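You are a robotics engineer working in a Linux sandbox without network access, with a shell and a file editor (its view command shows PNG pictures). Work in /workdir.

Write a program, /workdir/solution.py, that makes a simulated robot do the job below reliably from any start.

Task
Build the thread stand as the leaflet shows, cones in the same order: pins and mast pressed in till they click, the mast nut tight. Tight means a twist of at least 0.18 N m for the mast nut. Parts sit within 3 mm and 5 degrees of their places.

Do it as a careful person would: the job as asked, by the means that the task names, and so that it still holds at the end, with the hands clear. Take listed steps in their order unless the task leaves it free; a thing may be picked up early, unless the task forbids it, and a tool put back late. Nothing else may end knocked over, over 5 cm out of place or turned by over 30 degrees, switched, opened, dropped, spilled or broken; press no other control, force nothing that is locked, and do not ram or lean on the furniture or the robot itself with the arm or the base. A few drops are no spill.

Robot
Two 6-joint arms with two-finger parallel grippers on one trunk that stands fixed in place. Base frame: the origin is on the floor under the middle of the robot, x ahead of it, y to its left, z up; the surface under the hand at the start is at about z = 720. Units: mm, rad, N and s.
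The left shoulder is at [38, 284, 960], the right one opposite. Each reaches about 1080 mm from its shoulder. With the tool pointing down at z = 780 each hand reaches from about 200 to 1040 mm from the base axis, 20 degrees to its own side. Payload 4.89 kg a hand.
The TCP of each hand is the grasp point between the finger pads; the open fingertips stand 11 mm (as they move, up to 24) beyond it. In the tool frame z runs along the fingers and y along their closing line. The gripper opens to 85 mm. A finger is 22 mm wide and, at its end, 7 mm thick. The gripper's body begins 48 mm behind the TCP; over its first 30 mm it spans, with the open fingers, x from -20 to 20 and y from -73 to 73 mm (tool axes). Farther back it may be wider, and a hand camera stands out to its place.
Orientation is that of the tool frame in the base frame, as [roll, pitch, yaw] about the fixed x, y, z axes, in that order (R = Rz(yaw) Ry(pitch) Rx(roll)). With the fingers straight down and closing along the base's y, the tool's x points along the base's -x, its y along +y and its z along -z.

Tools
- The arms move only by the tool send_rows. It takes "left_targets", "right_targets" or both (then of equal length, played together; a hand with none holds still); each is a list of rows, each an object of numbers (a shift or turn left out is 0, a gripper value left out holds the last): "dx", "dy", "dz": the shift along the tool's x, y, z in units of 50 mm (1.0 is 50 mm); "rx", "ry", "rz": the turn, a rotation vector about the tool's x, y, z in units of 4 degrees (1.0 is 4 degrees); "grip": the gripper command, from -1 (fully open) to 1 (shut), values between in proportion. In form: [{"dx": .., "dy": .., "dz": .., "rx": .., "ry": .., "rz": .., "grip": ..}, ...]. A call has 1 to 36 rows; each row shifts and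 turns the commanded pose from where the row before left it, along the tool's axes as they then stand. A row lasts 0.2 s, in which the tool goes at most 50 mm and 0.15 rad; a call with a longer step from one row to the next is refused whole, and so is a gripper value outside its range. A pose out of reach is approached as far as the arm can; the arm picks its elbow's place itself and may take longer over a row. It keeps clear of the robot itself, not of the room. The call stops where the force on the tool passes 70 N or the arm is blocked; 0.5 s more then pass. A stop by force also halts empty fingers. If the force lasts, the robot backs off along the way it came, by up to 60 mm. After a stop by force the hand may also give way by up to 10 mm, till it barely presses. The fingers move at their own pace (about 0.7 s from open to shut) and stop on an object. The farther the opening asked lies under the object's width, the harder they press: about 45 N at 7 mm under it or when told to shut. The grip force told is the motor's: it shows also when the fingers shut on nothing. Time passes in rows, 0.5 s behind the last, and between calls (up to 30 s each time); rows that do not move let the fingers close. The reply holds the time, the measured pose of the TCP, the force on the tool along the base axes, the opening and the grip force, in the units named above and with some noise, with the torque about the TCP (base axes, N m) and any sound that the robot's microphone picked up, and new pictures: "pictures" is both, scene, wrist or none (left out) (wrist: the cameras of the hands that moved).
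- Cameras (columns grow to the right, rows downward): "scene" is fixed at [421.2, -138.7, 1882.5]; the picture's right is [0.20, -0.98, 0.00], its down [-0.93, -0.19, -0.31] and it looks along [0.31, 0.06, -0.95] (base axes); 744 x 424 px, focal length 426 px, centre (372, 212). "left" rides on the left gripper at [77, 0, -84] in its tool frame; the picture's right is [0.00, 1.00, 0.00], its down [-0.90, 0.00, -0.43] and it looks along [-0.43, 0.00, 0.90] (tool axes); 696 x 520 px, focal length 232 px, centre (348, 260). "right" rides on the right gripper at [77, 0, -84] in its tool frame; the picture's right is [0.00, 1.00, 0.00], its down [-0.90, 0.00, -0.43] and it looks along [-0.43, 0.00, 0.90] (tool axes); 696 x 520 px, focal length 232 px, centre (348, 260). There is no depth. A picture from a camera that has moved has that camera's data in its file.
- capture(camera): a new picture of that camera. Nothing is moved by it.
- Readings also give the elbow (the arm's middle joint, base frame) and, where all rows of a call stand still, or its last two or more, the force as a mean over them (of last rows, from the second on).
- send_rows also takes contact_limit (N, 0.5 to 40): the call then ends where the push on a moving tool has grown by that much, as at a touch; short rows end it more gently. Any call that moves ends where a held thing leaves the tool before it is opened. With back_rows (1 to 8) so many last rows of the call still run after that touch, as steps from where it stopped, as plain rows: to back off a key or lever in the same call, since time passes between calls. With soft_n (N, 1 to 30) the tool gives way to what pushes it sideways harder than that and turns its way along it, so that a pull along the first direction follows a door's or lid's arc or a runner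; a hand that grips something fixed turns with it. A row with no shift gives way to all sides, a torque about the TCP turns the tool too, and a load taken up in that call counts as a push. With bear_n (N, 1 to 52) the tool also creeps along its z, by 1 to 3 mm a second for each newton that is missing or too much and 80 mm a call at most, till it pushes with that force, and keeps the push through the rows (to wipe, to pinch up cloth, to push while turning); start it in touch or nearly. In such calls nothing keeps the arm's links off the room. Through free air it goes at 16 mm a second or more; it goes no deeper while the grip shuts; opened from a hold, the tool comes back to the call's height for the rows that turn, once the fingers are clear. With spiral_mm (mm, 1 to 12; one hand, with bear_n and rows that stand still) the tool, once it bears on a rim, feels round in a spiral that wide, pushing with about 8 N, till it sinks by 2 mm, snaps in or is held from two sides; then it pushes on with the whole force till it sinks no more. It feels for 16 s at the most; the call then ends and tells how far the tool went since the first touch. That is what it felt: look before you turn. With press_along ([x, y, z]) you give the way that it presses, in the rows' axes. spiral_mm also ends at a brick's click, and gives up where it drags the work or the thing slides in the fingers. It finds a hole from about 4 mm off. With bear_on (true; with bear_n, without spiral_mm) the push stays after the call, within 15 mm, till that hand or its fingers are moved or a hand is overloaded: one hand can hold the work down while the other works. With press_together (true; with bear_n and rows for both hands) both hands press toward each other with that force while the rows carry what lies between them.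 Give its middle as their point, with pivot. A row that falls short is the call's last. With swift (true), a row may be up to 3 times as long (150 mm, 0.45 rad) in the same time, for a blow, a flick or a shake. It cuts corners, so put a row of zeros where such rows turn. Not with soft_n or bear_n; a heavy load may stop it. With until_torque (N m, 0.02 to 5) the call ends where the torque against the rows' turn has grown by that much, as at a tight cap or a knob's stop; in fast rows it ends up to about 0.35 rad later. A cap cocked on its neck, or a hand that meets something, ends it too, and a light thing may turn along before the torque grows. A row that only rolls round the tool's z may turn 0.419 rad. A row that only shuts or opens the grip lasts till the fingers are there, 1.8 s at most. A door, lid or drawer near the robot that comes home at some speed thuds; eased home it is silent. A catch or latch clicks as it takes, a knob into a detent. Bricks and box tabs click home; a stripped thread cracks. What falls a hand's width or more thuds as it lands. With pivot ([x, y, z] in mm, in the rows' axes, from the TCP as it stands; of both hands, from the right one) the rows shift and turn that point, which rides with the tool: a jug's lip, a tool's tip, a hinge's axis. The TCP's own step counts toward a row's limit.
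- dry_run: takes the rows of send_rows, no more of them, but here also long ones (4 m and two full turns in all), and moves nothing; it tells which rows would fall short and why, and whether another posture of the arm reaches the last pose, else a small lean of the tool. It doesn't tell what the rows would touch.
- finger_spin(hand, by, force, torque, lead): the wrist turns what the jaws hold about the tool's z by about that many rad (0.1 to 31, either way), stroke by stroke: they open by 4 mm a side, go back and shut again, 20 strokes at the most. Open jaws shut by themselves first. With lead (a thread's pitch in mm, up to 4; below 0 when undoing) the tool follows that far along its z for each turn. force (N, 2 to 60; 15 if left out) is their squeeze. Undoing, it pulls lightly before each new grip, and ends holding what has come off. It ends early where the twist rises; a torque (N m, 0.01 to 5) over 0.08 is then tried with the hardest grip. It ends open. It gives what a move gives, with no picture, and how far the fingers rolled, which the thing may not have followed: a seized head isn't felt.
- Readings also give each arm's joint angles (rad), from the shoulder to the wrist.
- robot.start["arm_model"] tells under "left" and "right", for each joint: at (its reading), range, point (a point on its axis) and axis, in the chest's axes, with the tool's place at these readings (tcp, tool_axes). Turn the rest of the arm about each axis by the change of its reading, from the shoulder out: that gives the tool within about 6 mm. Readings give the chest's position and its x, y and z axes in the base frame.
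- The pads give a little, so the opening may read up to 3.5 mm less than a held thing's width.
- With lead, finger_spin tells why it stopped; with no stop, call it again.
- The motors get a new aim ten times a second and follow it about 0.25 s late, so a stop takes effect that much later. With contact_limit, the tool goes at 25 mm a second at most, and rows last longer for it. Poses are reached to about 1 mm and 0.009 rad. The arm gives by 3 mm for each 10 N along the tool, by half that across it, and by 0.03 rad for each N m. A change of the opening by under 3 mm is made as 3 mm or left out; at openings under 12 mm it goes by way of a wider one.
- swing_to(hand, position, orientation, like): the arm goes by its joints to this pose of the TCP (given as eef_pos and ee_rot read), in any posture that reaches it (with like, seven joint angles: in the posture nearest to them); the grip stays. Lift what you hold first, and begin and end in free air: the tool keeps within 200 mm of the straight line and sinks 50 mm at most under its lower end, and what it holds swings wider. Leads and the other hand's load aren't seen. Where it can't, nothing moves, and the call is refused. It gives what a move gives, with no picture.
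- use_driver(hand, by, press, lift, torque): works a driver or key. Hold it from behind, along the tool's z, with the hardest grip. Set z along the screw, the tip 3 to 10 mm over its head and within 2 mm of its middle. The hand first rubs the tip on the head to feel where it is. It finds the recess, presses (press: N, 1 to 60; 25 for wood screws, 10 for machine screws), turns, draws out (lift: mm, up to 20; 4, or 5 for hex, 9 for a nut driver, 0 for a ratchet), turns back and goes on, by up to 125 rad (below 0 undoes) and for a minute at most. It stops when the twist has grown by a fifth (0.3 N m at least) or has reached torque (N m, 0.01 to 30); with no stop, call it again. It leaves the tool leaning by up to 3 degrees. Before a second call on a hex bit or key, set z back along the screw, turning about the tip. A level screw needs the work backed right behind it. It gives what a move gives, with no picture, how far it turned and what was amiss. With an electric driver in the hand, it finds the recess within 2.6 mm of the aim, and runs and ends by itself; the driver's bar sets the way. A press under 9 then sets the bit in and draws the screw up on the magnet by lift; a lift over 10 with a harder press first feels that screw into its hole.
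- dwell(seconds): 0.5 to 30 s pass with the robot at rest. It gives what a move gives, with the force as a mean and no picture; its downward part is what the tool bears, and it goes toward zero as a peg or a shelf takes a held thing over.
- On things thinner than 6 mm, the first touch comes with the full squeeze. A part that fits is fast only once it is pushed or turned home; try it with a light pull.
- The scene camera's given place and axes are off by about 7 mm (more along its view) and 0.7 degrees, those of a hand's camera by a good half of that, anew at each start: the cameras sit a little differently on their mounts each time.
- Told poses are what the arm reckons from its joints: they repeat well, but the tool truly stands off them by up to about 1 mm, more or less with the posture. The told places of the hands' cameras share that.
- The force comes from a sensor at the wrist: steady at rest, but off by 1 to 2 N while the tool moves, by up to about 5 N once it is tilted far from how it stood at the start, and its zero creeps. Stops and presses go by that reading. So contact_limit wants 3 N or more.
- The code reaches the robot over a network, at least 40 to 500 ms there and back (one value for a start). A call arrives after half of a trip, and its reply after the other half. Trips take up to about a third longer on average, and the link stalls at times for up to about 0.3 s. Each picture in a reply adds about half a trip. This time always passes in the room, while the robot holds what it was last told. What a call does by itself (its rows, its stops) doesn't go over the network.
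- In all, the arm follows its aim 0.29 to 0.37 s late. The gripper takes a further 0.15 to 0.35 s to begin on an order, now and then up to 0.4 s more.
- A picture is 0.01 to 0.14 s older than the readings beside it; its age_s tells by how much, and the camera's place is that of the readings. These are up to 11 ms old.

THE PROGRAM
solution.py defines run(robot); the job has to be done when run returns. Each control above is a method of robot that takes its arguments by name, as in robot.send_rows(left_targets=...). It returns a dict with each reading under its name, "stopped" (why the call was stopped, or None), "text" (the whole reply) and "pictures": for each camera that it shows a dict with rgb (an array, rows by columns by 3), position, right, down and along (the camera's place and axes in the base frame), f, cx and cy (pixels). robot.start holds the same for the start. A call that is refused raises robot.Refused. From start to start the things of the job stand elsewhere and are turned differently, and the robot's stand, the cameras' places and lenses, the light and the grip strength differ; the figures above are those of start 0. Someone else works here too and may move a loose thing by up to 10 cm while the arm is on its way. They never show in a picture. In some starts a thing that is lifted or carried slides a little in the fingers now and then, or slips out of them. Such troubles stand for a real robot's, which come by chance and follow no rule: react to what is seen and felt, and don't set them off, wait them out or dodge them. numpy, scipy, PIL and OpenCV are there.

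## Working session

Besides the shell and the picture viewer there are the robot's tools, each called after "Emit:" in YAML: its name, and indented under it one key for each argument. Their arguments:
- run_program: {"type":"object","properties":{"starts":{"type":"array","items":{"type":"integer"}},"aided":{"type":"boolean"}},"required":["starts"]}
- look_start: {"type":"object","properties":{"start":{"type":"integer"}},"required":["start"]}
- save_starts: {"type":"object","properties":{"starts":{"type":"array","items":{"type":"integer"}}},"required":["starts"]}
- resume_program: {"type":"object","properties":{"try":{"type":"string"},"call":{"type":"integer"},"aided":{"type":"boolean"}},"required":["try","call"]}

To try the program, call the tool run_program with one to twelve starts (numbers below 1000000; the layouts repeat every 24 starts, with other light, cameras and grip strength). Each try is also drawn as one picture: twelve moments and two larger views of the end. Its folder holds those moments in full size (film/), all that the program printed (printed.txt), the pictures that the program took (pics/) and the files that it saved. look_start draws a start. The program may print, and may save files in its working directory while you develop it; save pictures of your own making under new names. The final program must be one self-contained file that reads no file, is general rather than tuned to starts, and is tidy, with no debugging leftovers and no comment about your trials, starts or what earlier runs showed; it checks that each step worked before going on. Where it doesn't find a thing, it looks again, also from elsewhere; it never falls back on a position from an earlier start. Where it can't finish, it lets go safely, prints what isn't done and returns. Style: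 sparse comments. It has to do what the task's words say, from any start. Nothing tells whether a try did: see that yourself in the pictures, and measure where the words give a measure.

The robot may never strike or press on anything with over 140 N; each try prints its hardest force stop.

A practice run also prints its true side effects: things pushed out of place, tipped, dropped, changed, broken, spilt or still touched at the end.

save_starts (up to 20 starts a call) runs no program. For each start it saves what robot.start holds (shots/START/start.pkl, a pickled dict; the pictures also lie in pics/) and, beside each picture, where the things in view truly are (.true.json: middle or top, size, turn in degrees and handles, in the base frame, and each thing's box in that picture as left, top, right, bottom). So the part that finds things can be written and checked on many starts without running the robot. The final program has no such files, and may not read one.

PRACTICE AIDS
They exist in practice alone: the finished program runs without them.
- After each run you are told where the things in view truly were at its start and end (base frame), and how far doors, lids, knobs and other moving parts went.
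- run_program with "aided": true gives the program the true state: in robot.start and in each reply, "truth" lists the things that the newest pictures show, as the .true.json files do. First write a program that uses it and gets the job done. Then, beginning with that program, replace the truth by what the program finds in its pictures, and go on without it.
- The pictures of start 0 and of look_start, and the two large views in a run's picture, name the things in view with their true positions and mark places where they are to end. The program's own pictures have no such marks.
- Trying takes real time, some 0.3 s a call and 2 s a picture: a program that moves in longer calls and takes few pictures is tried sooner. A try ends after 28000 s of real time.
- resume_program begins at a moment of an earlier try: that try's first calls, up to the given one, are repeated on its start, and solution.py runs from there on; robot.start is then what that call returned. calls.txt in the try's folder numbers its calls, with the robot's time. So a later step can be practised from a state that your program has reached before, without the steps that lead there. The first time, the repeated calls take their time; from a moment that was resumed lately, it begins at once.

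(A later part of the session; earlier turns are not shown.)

```bash
cd /workdir && cat src/b_shapes.py src/c_vision.py
```

```text
# ---------------------------------------------------------------- the kit
# Sizes in mm. A part's frame has its origin under its middle, z up, y along its length.

LIGHT, DARK = (0.3, 0.3, 0.3), (-0.3, -0.3, -0.3)
RED, WARM, COLD, ANY = (0.7, -0.7, 0), (0.7, 0, -0.7), (-0.7, 0, 0.7), (0, 0, 0)
CIRCLE = heading(np.arange(36) * np.pi / 18)
SQUARE = np.array([[1, -1, 0], [1, 1, 0], [-1, 1, 0], [-1, -1, 0.0]])


def disc(z, r, y=0):
    return CIRCLE * r + [0, y, z]


def oblong(z, half_x, half_y):
    return SQUARE * [half_x, half_y, 0] + [0, 0, z]


class Round:
    def __init__(self, z0, z1, r0, r1=None):
        self.z, self.r = (z0, z1), (r0, r1 or r0)
        self.low, self.high = disc(z0, self.r[0]), disc(z1, self.r[1])

    def distance(self, p):
        side = np.hypot(p[..., 0], p[..., 1]) - np.interp(p[..., 2], self.z, self.r)
        end = np.maximum(self.z[0] - p[..., 2], p[..., 2] - self.z[1])
        return np.hypot(np.maximum(side, 0), np.maximum(end, 0)) + np.minimum(np.maximum(side, end), 0)


class Block:
    def __init__(self, z0, z1, half_x, half_y):
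        self.middle, self.half = UP * (z0 + z1) / 2, np.array([half_x, half_y, (z1 - z0) / 2])
        self.low, self.high, self.z_top = oblong(z0, half_x, half_y), oblong(z1, half_x, half_y), z1

    def distance(self, p):
        d = abs(p - self.middle) - self.half
        return norm(np.maximum(d, 0), axis=-1) + np.minimum(d.max(-1), 0)


class Tent:
    """The leaflet with its prop; the printed face rises from the y axis."""

    def __init__(self, half_y, depth, height):
        self.half_y, self.depth, self.height = half_y, depth, height
        self.low = oblong(0, depth / 2, half_y) + [depth / 2, 0, 0]
        self.high = oblong(height, 1, half_y) + [depth, 0, 0]

    def distance(self, p):
        face = (p[..., 2] * self.depth - p[..., 0] * self.height) / np.hypot(self.depth, self.height)
        d = np.stack([face, abs(p[..., 1]) - self.half_y, p[..., 2] - self.height], -1)
        return norm(np.maximum(d, 0), axis=-1) + np.minimum(d.max(-1), 0)


@dataclass(eq=False)
class Kind:
    name: str
    pieces: list
    outline: tuple = None  # how the part's colour differs from what lies around it
    marks: list = field(default_factory=list)  # flat loops, with how inside differs from outside
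    round: bool = True

    @property
    def height(self):
        return self.pieces[-1].high[0, 2]


PLACES = (135, 55, -55, -135)
RACK_PINS, RACK_MAST, RACK_FLOOR = (95, 50, 5, -40), -90, 6
CONE_ORDER = ("brown", "blue", "yellow", "white")

BASE = Kind("base", [Block(0, 18, 42, 175), Block(18, 44, 13, 17)], round=False, marks=[
    (oblong(18, 42, 175), LIGHT), (oblong(44, 6.7, 10.7), DARK), *[(disc(18, 6, y), DARK) for y in PLACES]])
RACK = Kind("rack", [Block(0, 40, 30, 120)], WARM, round=False, marks=[
    (disc(39, 11.2, RACK_MAST), DARK), *[(disc(39, 5.8, y), DARK) for y in RACK_PINS]])
BOARD = Kind("pad board", [Block(0, 6, 75, 79)], WARM, round=False)
CRADLE = Kind("cradle", [Block(0, 18, 19, 88)], round=False)
LEAFLET = Kind("leaflet", [Tent(210, 152, 263)], round=False, marks=[
    (np.array([[0, 210, 0], [0, -210, 0], [152, -210, 263], [152, 210, 263.0]]), LIGHT)])
PIN = Kind("pin", [Round(0, 86, 5), Round(86, 90, 5, 3.5)], ANY)
PAD = Kind("pad", [Round(0, 7, 28)], DARK, [(disc(7, 7), ANY)])
HOLDER = Kind("holder", [Round(0, 24, 21, 18.5), Round(24, 40, 12)], RED, [(disc(40, 5.5), DARK)])
CONE = Kind("cone", [Round(0, 9, 27), Round(9, 98, 29.3, 20.8), Round(98, 115, 14.9, 14.2)], ANY,
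            [(disc(116, 10.8), DARK)])
MAST = Kind("mast", [Block(0, 210, 5, 9), Block(210, 215, 8.5, 12.5), Block(215, 224, 5, 9),
                     Round(224, 236, 3)], ANY, round=False)
GUIDE = Kind("guide", [Block(0, 10, 11, 148)], round=False, marks=[(disc(10, 7, y), LIGHT) for y in PLACES])
EYELET = Kind("eyelet", [], marks=[(disc(0, 7), LIGHT)])
NUT = Kind("nut", [Round(1.5, 15, 13.6)], WARM, [(disc(16, 3.1), DARK)])


@dataclass(eq=False)
class Thing:
    kind: Kind
    p: np.ndarray
    R: np.ndarray = field(default_factory=lambda: np.eye(3))
    colour: str = ""
    on: "Thing" = None  # what carries it

    def __str__(self):
        return f"{self.colour} {self.kind.name}".strip()

    @property
    def yaw(self):
        return np.arctan2(-self.R[0, 1], self.R[1, 1])

    def at(self, *local):
        return self.p + self.R @ np.array(local, float)

    def to_world(self, points):
        return points @ self.R.T + self.p

    def carried(self, p, R):
        return Thing(self.kind, p + R @ self.p, R @ self.R, self.colour)

    def seen_from(self, p, R):
        return self.carried(-R.T @ p, R.T)

    def distance(self, points):
        local = (points - self.p) @ self.R
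        return np.min([piece.distance(local) for piece in self.kind.pieces], 0)


def fingertip(width):
    """How far the fingertips stand beyond the TCP."""
    return np.sqrt(57 ** 2 - (width / 2 - 6) ** 2) - 32.5


def hand_hulls(width):
    gap, tip = width / 2, fingertip(width)
    finger = list(itertools.product((-11.5, 11.5), (gap, gap + 13), (tip - 40, tip)))
    linkage = [(s * x, y, z) for s in (-1, 1) for x, y, z in (
        (15, gap, tip - 38), (15, gap + 33, tip - 42), (20, 73, -90), (20, 5, -76), (20, gap - 1, tip - 48))]
    palm = list(itertools.product((-20, 20), (-30, 30), (-90, -48)))
    return [np.array(palm)] + [np.array(h) * [1, s, 1] for h in (finger, linkage) for s in (-1, 1)]


def hand_spheres(width):
    gap, tip = width / 2, fingertip(width)
    finger = [(x, gap + 5.5, tip - h, 6.5) for x in (-5, 5) for h in (6, 16, 26)]
    side = finger + [(0, gap + 8, tip - 36, 13), (0, gap + 18, tip - 48, 16), (0, 54, -68, 20), (0, 54, -88, 20),
                     (0, 27, -68, 20)]
    rest = [(0, 0, -68, 20), (0, 0, -92, 24), (-38, 0, -98, 24), (80, 0, -100, 22), (52, 0, -112, 16),
            *[(0, 0, -h, 42) for h in (132, 165, 200, 240, 268)]]
    return np.array([(x, s * y, z, r) for s in (-1, 1) for x, y, z, r in side] + rest, float)


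def bulk(thing):
    """Points that fill the thing."""
    points = []
    for piece in thing.kind.pieces:
        corners = np.r_[piece.low, piece.high]
        spans = [np.linspace(a, b, 2 + int((b - a) / 30)) for a, b in zip(corners.min(0), corners.max(0))]
        points += itertools.product(*spans)
    return thing.to_world(np.array(points) * ([0.85, 0.85, 1] if thing.kind.round else 1))


# ---------------------------------------------------------------- seeing

class View:
    """A hand camera's picture, with the hand itself masked out."""

    def __init__(self, picture, arm):
        self.arm, self.tool, self.width = arm, (arm.p, arm.R), arm.width
        self.load = hulls_of(arm.load()) if arm.held else []
        self.rgb = picture["rgb"].astype(np.float32)
        u, _, v = np.linalg.svd(np.array([picture[k] for k in ("right", "down", "along")], float))
        self.told = np.array(picture["position"], float), u @ v
        self.f, self.centre = picture["f"], np.array([picture["cx"], picture["cy"]]) - 0.5
        self.refresh()

    def correct(self, fix):
        eye, axes = self.told
        self.eye, self.axes = eye + fix[:3] @ axes, Rotation.from_rotvec(fix[3:] / 100).as_matrix() @ axes

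    def refresh(self):
        self.correct(self.arm.camera_fix)
        p, R = self.tool
        self.fingers = self.cover([h @ R.T + p for h in hand_hulls(self.width)], 3 if self.arm.calibrated else 20)
        self.hand = self.fingers | self.cover(self.load, 5)

    def project(self, points):
        d = (points - self.eye) @ self.axes.T
        return self.centre + self.f * d[..., :2] / np.maximum(d[..., 2:], 1.0)

    def rays(self, pixels):
        xy = (pixels - self.centre) / self.f
        return unit(np.concatenate([xy, np.ones_like(xy[..., :1])], -1) @ self.axes)

    def cover(self, hulls, grow=0):
        mask = np.zeros(self.rgb.shape[:2], np.uint8)
        for points in hulls:
            if ((points - self.eye) @ self.axes[2]).min() > 5:
                cv2.fillConvexPoly(mask, cv2.convexHull(self.project(points).round().astype(np.int32)), 1)
        if grow:
            mask = cv2.dilate(mask, np.ones((2 * abs(grow) + 1,) * 2, np.uint8))
        return mask > 0

    def shows(self, points, hidden=None):
        hidden = self.hand if hidden is None else hidden
        u, v = np.moveaxis(self.project(points).round().astype(int), -1, 0)
        height, width = hidden.shape
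        inside = (u > 3) & (u < width - 4) & (v > 3) & (v < height - 4) & ((points - self.eye) @ self.axes[2] > 20)
        return inside & ~hidden[v.clip(0, height - 1), u.clip(0, width - 1)]

    def sample(self, image, points):
        pixels = self.project(points).astype(np.float32)
        return cv2.remap(image, pixels[..., 0], pixels[..., 1], cv2.INTER_LINEAR)

    def tones(self):
        """Lightness, redness and yellowness, as log ratios to the table top."""
        r, g, b = np.moveaxis(np.log((self.rgb + 6) / (self.arm.table_colour + 6)), -1, 0).astype(np.float32)
        return g, r - g, g - b


def hulls_of(thing):
    return [thing.to_world(np.r_[piece.low, piece.high]) for piece in thing.kind.pieces]


def outline_edges(piece, eye):
    low, high = piece.low, piece.high
    next_low, next_high = np.roll(low, -1, 0), np.roll(high, -1, 0)
    facing = (np.cross(next_low - low, high - low) * (eye - low)).sum(1) > 0
    top, bottom, sides = facing != (eye[2] > high[0, 2]), facing != (eye[2] < low[0, 2]), facing != np.roll(facing, 1)
    sides &= isinstance(piece, Round) or high[0, 2] - low[0, 2] > 50
    return np.r_[high[top], low[bottom], low[sides]], np.r_[next_high[top], next_low[bottom], high[sides]]


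def edge_points(view, thing, hidden):
    """Points on the edges that the view should show: place, direction, inner side and contrast."""
    kind, eye = thing.kind, (view.eye - thing.p) @ thing.R
    loops = [(loop, np.roll(loop, -1, 0), loop.mean(0), contrast, hidden)
             for loop, contrast in kind.marks if eye[2] > loop[0, 2] + 0.25 * norm(eye - loop[0])]
    if kind.outline is not None:
        hulls = hulls_of(thing)
        for i, piece in enumerate(kind.pieces):
            behind = hidden | view.cover(hulls[:i] + hulls[i + 1:], 1)
            loops.append((*outline_edges(piece, eye), np.r_[piece.low, piece.high].mean(0), kind.outline, behind))
    found = [np.zeros((0, 4, 3))]
    for starts, ends, middle, contrast, mask in loops:
        for a, b in zip(starts, ends):
            length = norm(b - a)
            n = int(np.clip(length / 3, 1, 24))
            rim = 0.1 if length > 50 else 0.15
            points = a + (b - a) * (rim + (1 - 2 * rim) * (np.arange(n)[:, None] + 0.5) / n)
            points = points[view.shows(thing.to_world(points), mask)]
            found.append(np.stack(np.broadcast_arrays(points, (b - a) / length, middle, contrast), 1))
    return np.concatenate(found)


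def find_edges(view, thing, edges, reach):
    """Where the picture has these edges, within reach pixels of the thing's present pose."""
    points, along, middles, contrast = np.moveaxis(edges, 1, 0)
    pixels = view.project(thing.to_world(points))
    across = unit(view.project(thing.to_world(points + 0.1 * along)) - pixels)[:, ::-1] * [1, -1]
    across *= np.sign((across * (pixels - view.project(thing.to_world(middles)))).sum(1))[:, None]
    steps = np.arange(-reach - 2, reach + 2.01, 0.25)
    line = (pixels[:, None] + across[:, None] * steps[:, None]).astype(np.float32)
    colours = cv2.remap(view.rgb, line[..., 0], line[..., 1], cv2.INTER_CUBIC, borderMode=cv2.BORDER_REPLICATE)
    fall = -4 * gaussian_filter1d(colours * (140 / view.arm.table_colour), 2.5, axis=1, order=1)[:, 7:-7]
    strength = np.where(contrast.any(1)[:, None], (fall * contrast[:, None]).sum(2), norm(fall, axis=2) / 1.7)
    steps, inner = steps[8:-8], strength[:, 1:-1]
    peaks = (inner >= strength[:, :-2]) & (inner > strength[:, 2:]) & (inner > 2.0)
    merit = np.where(peaks, inner * (1 - 0.5 * (steps / reach) ** 2), 0)
    i, k = np.arange(len(edges)), merit.argmax(1)
    a, b, c = strength[i, k], strength[i, k + 1], strength[i, k + 2]
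    offset = steps[k] + 0.125 * (a - c) / np.minimum(a - 2 * b + c, -1e-6)
    ok = peaks.any(1)
    return points[ok], (pixels + across * offset[:, None])[ok], across[ok], np.sqrt(np.minimum(b[ok] / 10, 1))


def on_table(thing, x):
    """Free to slide and, unless it is round, to turn."""
    return Thing(thing.kind, thing.p + [x[0], x[1], 0], spin(x[2] / 100 * (not thing.kind.round)) @ thing.R,
                 thing.colour)


def fit(views, thing, reaches=(6, 4, 2.5, 1.5), free=on_table, leeway=(20, 20, 20), blockers=(), held=False):
    """Fits the thing's edges to the views; returns it with the share of its edges that match."""
    x, leeway = np.zeros(len(leeway)), np.array(leeway, float)
    hidden = [(v.fingers if held else v.hand) | v.cover([h for b in blockers for h in hulls_of(b)], 2) for v in views]
    for reach in reaches:
        now = free(thing, x)
        sought = [(v, edge_points(v, now, h)) for v, h in zip(views, hidden)]
        found = [(v, *find_edges(v, now, e, reach)) for v, e in sought if len(e)]
        total = sum(len(e) for _, e in sought)
        if sum(len(f[1]) for f in found) < 8:
            return thing, 0.0

        def misses(y):
            trial = free(thing, y)
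            return np.concatenate([((v.project(trial.to_world(p)) - q) * n).sum(1) for v, p, q, n, _ in found])

        weights = np.concatenate([f[4] for f in found])
        x = least_squares(lambda y: np.r_[misses(y) * weights, 0.3 * y / leeway], x,
                          loss="cauchy", f_scale=0.3 * reach, max_nfev=25).x
    left_over, thing = misses(x), free(thing, x)
    slack = np.concatenate([0.5 + 0.7 * v.f / norm(thing.to_world(p) - v.eye, axis=1) for v, p, *_ in found])
    return thing, float((abs(left_over) < slack).sum() / max(total, 16))


class Plan:
    """The table from above, on a grid."""

    def __init__(self, middle=(760, 0), half=(440, 780), cell=2.0):
        self.cell = cell
        x, y = (np.arange(m - h, m + h, cell) for m, h in zip(middle, half))
        self.xy = np.stack(np.meshgrid(x, y, indexing="ij"), -1)

    def level(self, z):
        return np.dstack([self.xy, np.full(self.xy.shape[:2], z)])

    def blend(self, views, feature, z, match=None):
        """A feature of the pictures laid on the level z and averaged; steep, near views count most."""
        points, total, weights = self.level(z), 0, 1e-9
        for view in views:
            image = view.sample(feature(*view.tones()).astype(np.float32), points)
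            weight = view.shows(points).astype(np.float32)
            if match is not None:
                image = likeness(image, match)
                weight = cv2.erode(weight, np.ones(match.shape, np.uint8), borderValue=0)
            weight *= ((view.eye[2] - z) / norm(points - view.eye, axis=-1)) ** 3
            total, weights = total + image * weight, weights + weight
        return (total / weights).astype(np.float32)

    def stencil(self, reach, pattern, yaw=0.0):
        steps = np.arange(-(reach // self.cell), reach // self.cell + 1) * self.cell
        x, y = np.meshgrid(steps, steps, indexing="ij")
        c, s = np.cos(yaw), np.sin(yaw)
        return cv2.GaussianBlur(pattern(c * x + s * y, c * y - s * x).astype(np.float32), (3, 3), 0.6)

    def contrast(self, image, reach, inside, around, yaw=0.0):
        a, b = self.stencil(reach, inside, yaw), self.stencil(reach, around, yaw)
        return cv2.filter2D(image, -1, a / a.sum() - b / b.sum(), borderType=cv2.BORDER_CONSTANT)

    def peaks(self, score, least, apart, most=8):
        score = score.copy()
        for _ in range(most):
            cell = np.unravel_index(score.argmax(), score.shape)
            if score[cell] < least:
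                return
            yield self.xy[cell], cell
            score[norm(self.xy - self.xy[cell], axis=-1) < apart] = -1


def likeness(image, pattern):
    """Correlation with the pattern; faint texture scores low."""
    size, pattern = pattern.shape, (pattern - pattern.mean()) / pattern.std()
    spread = cv2.blur(image * image, size) - cv2.blur(image, size) ** 2
    return cv2.filter2D(image, -1, pattern / pattern.size) / np.sqrt(np.maximum(spread, 0) + 0.08 ** 2)


def step_up(value, low, high):
    return np.clip((value - low) / (high - low), 0, 1)


def lightness(light, red, yellow):
    return np.exp(light)


def find_guide(views, plan, z):
    """The guide, by the row of its four eyelets; z is the level of its underside."""
    ring = plan.stencil(10, lambda x, y: (np.hypot(x, y) > 3) & (np.hypot(x, y) < 7.3))
    best, guide = 0.5, None
    for view in views:
        score = plan.blend([view], lightness, z + 10, ring)
        for a, b in itertools.combinations([xy for xy, _ in plan.peaks(score, 0.4, 30, 12)], 2):
            if abs(norm(a - b) - 270) < 12:
                row = (a + b) / 2 + np.array(PLACES)[:, None] * unit(a - b)
                merit = np.mean([score[norm(plan.xy - p, axis=-1) < 6].max(initial=0) for p in row])
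                if merit > best:
                    yaw = wrap(np.arctan2(*(a - b)[::-1]) - np.pi / 2, np.pi)
                    best, guide = merit, Thing(GUIDE, np.r_[(a + b) / 2, z], spin(yaw))
    return guide


def eyelet(view, guess):
    """The pixel of the eyelet that lies near the guess, or None."""
    plan = Plan(guess[:2], (34, 34), 1.0)
    ring = plan.stencil(10, lambda x, y: (np.hypot(x, y) > 3) & (np.hypot(x, y) < 7.3))
    for xy, _ in plan.peaks(plan.blend([view], lightness, guess[2], ring), 0.6, 30, 1):
        ring, match = fit([view], Thing(EYELET, np.r_[xy, guess[2]]), (2.5, 1.5, 1.5))
        if match > 0.8:
            return view.project(ring.p)


def calibrate(views, guide):
    """Finds how the camera truly sits on the hand, and the level of the guide's eyelets."""
    marks = np.array([guide.at(0, y, 10) for y in PLACES])
    seen = [(view, k, eyelet(view, marks[k])) for view in views for k in range(4)]
    seen = [s for s in seen if s[2] is not None]
    if len(seen) < 10:
        raise Trouble("too few of the guide's eyelets were seen to check a hand camera")

    def misses(x):
        for view in views:
            view.correct(x[:6])
        trial = on_table(guide, x[6:9])
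        pixels = [view.project(trial.at(0, PLACES[k], 10 + x[9])) - pixel for view, k, pixel in seen]
        return np.concatenate(pixels + [0.01 * x])

    result = least_squares(misses, np.zeros(10), loss="soft_l1", f_scale=0.3)
    if np.median(abs(result.fun)) > 0.5:
        raise Trouble("the views of the guide do not agree")
    return result.x[:6], marks[0, 2] + result.x[9]
```

```bash
cd /workdir && cat src/d_find.py src/e_plan.py
```

```text
CONE_TONES = {"brown": (-1.0, 0.28, 0.31), "blue": (-0.66, -0.3, -0.31),
              "yellow": (-0.2, 0.26, 1.2), "white": (0.05, 0.02, 0.06)}


def tint(red, yellow, slack):
    return lambda _, r, y: np.exp(-((r - red) / slack) ** 2 - ((y - yellow) / (1.5 * slack)) ** 2)


def redness(light, red, yellow):
    return step_up(red, 0.45, 0.8)


def brassiness(light, red, yellow):
    return step_up(yellow, 0.5, 0.85)


def feltiness(light, red, yellow):
    return step_up(-light, 0.3, 0.55) * tint(0, 0, 0.12)(light, red, yellow)


def creaminess(light, red, yellow):
    return step_up(light, -0.1, 0.15) * tint(0.03, 0.15, 0.06)(light, red, yellow)


def woodiness(light, red, yellow):
    return tint(0.28, 0.48, 0.15)(light, red, yellow)


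def paperiness(light, red, yellow):
    return step_up(light, -0.15, 0.1) * step_up(yellow, 0.01, 0.06) * step_up(-yellow, -0.3, -0.2)


def bareness(light, red, yellow):
    return (abs(light) < 0.4) * (abs(red) < 0.1) * (abs(yellow) < 0.1)


def within(r0, r1):
    return lambda x, y: (np.hypot(x, y) >= r0) & (np.hypot(x, y) < r1)


def boxed(half_x, half_y, rim=0):
    inside = lambda x, y, more: (abs(x) < half_x + more) & (abs(y) < half_y + more)
    return lambda x, y: inside(x, y, rim) & ~inside(x, y, 2) if rim else inside(x, y, 0)


def nearest(views, point):
    """The closest views that show the point, all from one hand."""
    views = sorted((v for v in views if v.shows(point)), key=lambda v: norm(v.eye - point))
    return [v for v in views if v.arm is views[0].arm][:2]


def colour_of(cone, views):
    points = cone.to_world(np.outer(np.arange(15, 90, 10), UP))
    tones = [np.stack([view.sample(t, points[None])[0] for t in view.tones()], 1)[view.shows(points)] for view in views]
    tone = np.median(np.concatenate(tones + [np.zeros((1, 3))]), 0)
    return min(CONE_TONES, key=lambda name: norm((tone - CONE_TONES[name]) * [0.2, 1, 0.7]))


def find_upright(kind, views, plan, z):
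    """All round parts of this kind that stand on the level z, the best match first."""
    if kind is CONE:
        ring = plan.stencil(16, lambda x, y: within(10.8, 15)(x, y) + 0.5 * within(15, 30)(x, y))
        score = plan.blend(views, lightness, z + 116, ring)
    else:
        feature, level, hole, radius = {HOLDER: (redness, 22, 0, 19), NUT: (brassiness, 10, 0, 14),
                                        PAD: (feltiness, 7, 8, 28)}[kind]
        score = plan.contrast(plan.blend(views, feature, z + level), radius + 14,
                              within(hole, radius), within(radius + 3, radius + 12))
    found = []
    for xy, _ in plan.peaks(score, 0.33, 35):
        thing, match = fit(nearest(views, np.r_[xy, z + kind.height]), Thing(kind, np.r_[xy, z]))
        if match > 0.5:
            thing.colour = colour_of(thing, views) if kind is CONE else ""
            found.append((match, thing))
    return sorted(found, key=lambda f: -f[0])


def best_box(image, plan, inside, around, reach, turns):
    best = (0, None, None)
    for yaw in np.radians(turns):
        score = plan.contrast(image, reach, inside, around, yaw)
        cell = np.unravel_index(score.argmax(), score.shape)
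        best = max(best, (score[cell], plan.xy[cell], yaw), key=lambda b: b[0])
    return best


def find_slab(kind, views, plan, z):
    """The base or the rack."""
    slab = kind.pieces[0]
    half_x, half_y, _ = slab.half
    image = plan.blend(views, creaminess if kind is BASE else woodiness, z + slab.z_top)
    score, xy, yaw = best_box(image, plan, boxed(half_x, half_y), boxed(half_x, half_y, 16),
                              np.hypot(half_x, half_y) + 20, range(-90, 90, 3))
    if score > 0.25:
        near = nearest(views, np.r_[xy, z + slab.z_top])
        fits = [fit(near, Thing(kind, np.r_[xy, z], spin(yaw + turn)), (8, 5, 3, 2, 1.5))
                for turn in ((0,) if kind is BASE else (0, np.pi))]
        thing, match = max(fits, key=lambda f: f[1])
        if match > 0.45:
            return thing


def find_leaflet(views, plan, z, base):
    """By the step from the table to the paper along its lower edge."""
    image = plan.blend(views, paperiness, z) * (plan.xy[..., 0] > base.p[0] + 60)
    strip = lambda x, y: (x > 0) & (x < 32) & (abs(y) < 212)
    around = lambda x, y: (x > -24) & (x < 32) & (abs(y) < 270) & ~((x > 0) & (abs(y) < 220))
    score, xy, yaw = best_box(image, plan, strip, around, 272, range(-30, 31, 2))
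    if score > 0.15:
        return fit(views, Thing(LEAFLET, np.r_[xy, z], spin(yaw)), (20, 12, 6, 3))[0]


# ---------------------------------------------------------------- planning

@dataclass
class Handling:
    width: float  # between the pads
    floor: float  # lowest fingertip over the part's underside
    seat: float  # the part's underside over the table, once it is mounted
    entry: float  # how far it slides on or in
    leans: tuple = (0, 10, 20, 30, 40, 50, 58, 66)  # of the hand, in degrees
    turn: float = 0.0  # the hand's yaw against the part's
    pinch: float = 13.0  # how far under its width the jaws are sent
    give: float = 4.0  # how far it and the pads yield in the grip

    @property
    def tilts(self):
        return np.radians(sorted({s * lean for lean in self.leans for s in (1, -1)}))

    @property
    def opening(self):
        return self.width + (12 if self.width > 50 else 20)


HANDLING = {
    BASE: Handling(26, 27, 0, 0, (0,), np.pi / 2),
    PIN: Handling(10, 48, 6, 12),
    PAD: Handling(56, -3, 18, 78, (0, 10, 20, 30), pinch=8, give=9),
    HOLDER: Handling(24, 25.5, 25, 71),
    CONE: Handling(29.5, 101.5, 25, 71),
    MAST: Handling(18, 150, 18.5, 26, (45, 55)),
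    GUIDE: Handling(22, -6, 233.5, 21, (0, 10, 20, 30, 40), np.pi / 2),
    NUT: Handling(27.6, 3, 243.5, 11, (0, 10, 20, 30, 40, 50)),
}


def grasp_poses(part, yaws, tilts, table):
    """Poses by tilt and yaw in which the upright part's axis runs across the pads."""
    q = np.zeros((len(tilts), len(yaws), 5))
    q[..., 3], q[..., 4] = yaws, np.array(tilts)[:, None]
    axes, tilt = tool_axes(q), q[..., 4:]
    floor = max(HANDLING[part.kind].floor, table + 1 - part.p[2])
    tip = part.p + UP * (floor + 11 * abs(np.sin(tilt))) - 8.8 * np.clip(tilt / 0.8, -1, 1) * axes[..., 0] * [1, 1, 0]
    q[..., :3] = tip - fingertip(HANDLING[part.kind].width) * axes[..., 2]
    return q


def backed_off(q, distance):
    """Away from a grasp, such that the camera keeps a clear view of the part."""
    back = np.where(q[..., 4:] > 0, UP, -tool_axes(q)[..., 2])
    return q + distance * np.concatenate([back, 0 * back[..., :2]], -1)


class Bench:
    """What is known to stand on the table."""

    def __init__(self):
        self.z, self.wall, self.things = 720.0, np.inf, []

    def all(self, kind):
        return [thing for thing in self.things if thing.kind is kind]

    def one(self, kind):
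        return next(iter(self.all(kind)), None)

    def put(self, thing, found):
        """Notes where the thing was found; what it carries goes along."""
        for rider in self.things:
            if rider.on is thing:
                self.put(rider, rider.seen_from(thing.p, thing.R).carried(found.p, found.R))
        thing.p, thing.R = found.p, found.R

    def spheres(self, arm, q, width, load=None):
        links, local = arm.links(q), hand_spheres(width)
        if load is not None:
            points = bulk(load)
            local = np.r_[local, np.c_[points, np.zeros(len(points))]]
        hand = q[..., None, :3] + np.einsum("...ij,kj->...ki", links["axes"], local[:, :3])
        fore = [links["bend"] + (links["elbow"] - links["bend"]) * s for s in np.linspace(0, 0.6, 5)]
        limb = np.stack([(links["wrist"] + links["bend"]) / 2, links["bend"] - 30 * links["link"],
                         *[point + links["outward"] * 60 for point in fore[:1]],
                         *[point + links["outward"] * 127 for point in fore]], -2)
        return np.concatenate([hand, limb], -2), np.r_[local[:, 3], np.full(limb.shape[-2], 52)]

    def clearance(self, arm, q, width, load=None, ignore=()):
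        centres, radii = self.spheres(arm, q, width, load)
        gaps = np.minimum(np.where(radii > 15, centres[..., 2] - self.z, np.inf), self.wall - centres[..., 0])
        for thing in self.things:
            if thing not in ignore:
                near = (centres[..., 2] < thing.p[2] + thing.kind.height + 100) & (
                    norm(centres[..., :2] - thing.p[:2], axis=-1) < (130 if thing.kind.round else 360))
                gaps[near] = np.minimum(gaps[near], thing.distance(centres[near]))
        return (gaps - radii).min(-1)

    def rate(self, arm, q, width, rise, back, ignore):
        """The cost of working at poses q, with a rise straight up and a way back from them."""
        up = np.r_[UP, 0, 0]
        path = np.stack([q, q + up * rise / 2, q + up * rise, backed_off(q, back / 2), backed_off(q, back)])
        links = arm.links(path)
        ok = links["ok"].all(0) & (abs(links["roll"]).max(0) < MAX_ROLL - 0.08)
        gap = np.full(ok.shape, -1.0)
        gap[ok] = self.clearance(arm, path[:, ok], width, ignore=ignore).min(0)
        cost = (np.maximum(24 - gap, 0) / 10) ** 2 + (np.maximum(links["stretch"].max(0) - 780, 0) / 20) ** 2
        cost += 2 * abs(q[..., 4]) + 0.1 * abs(links["roll"][0])
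        return np.where(gap > 2, cost, np.inf)

    def ways(self, arm, part, placing=False):
        """For each tilt, the best pose that holds the part where it stands, and its cost."""
        handling = HANDLING[part.kind]
        yaws = (arm.bearing(part.p) + np.radians(np.arange(-180, 181, 12)) if part.kind.round else
                wrap(part.yaw + handling.turn, np.pi) + np.pi * np.arange(-1, 2))
        q = grasp_poses(part, yaws, handling.tilts, self.z)
        mounted = part.on is self.one(BASE)
        rise, back = (handling.entry + 10, 30) if mounted else (45 if part.kind in (PIN, MAST) else 20, 70)
        ignore = [t for t in self.things if norm(t.p[:2] - part.p[:2]) < 6 or t is part.on and part.kind is PAD]
        cost = self.rate(arm, q, handling.opening, rise, 30 if placing else back, ignore)
        if mounted and part.kind is NUT:
            cost[handling.tilts != 0] = np.inf
        best = np.arange(len(q)), cost.argmin(1)
        return q[best], cost[best]

    def climb(self, arm, q, level):
        """Up from q till hand and load are that high over the table, drawing in where the arm is too short."""
        centres, radii = self.spheres(arm, q, arm.width, arm.held)
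        rise = max(self.z + level - (centres[:, 2] - radii).min(), 0)
        poses, inward = [q], -heading(arm.bearing(q))
        for _ in range(int(np.ceil(rise / 30))):
            q = moved(q, UP * rise / np.ceil(rise / 30))
            for _ in range(40):
                if arm.links(q)["stretch"] < MAX_STRETCH - 4:
                    break
                q = moved(q, 4 * inward)
            poses.append(q)
        return poses

    def route(self, arm, goal, width):
        """Corners of a free way to the goal, and the index of the one from which it goes down."""
        best = (np.inf, None, None)
        for level, pull in itertools.product((150, 200, 290), (0, 80, 200)):
            out, down = self.climb(arm, arm.aim, level), self.climb(arm, goal, level)[::-1]
            across = [moved(q, -pull * heading(arm.bearing(q))) for q in (out[-1], down[0]) if pull]
            corners = out + across + down
            poses = np.concatenate([between(a, b, 25) for a, b in zip(corners, corners[1:])])
            gaps = self.clearance(arm, poses, width, arm.held)
            cost = (np.maximum(35 - gaps, 0) ** 2).sum() + 1e4 * (gaps < 0).sum() + 8 * len(poses)
            if arm.links(poses)["ok"][3:].all() and cost < best[0]:
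                best = (cost, out[1:] + across + down[:1], down[1:])
        if best[1] is None:
            raise Trouble(f"the {arm.side} arm has no free way to where it is needed")
        return best[1:]
```

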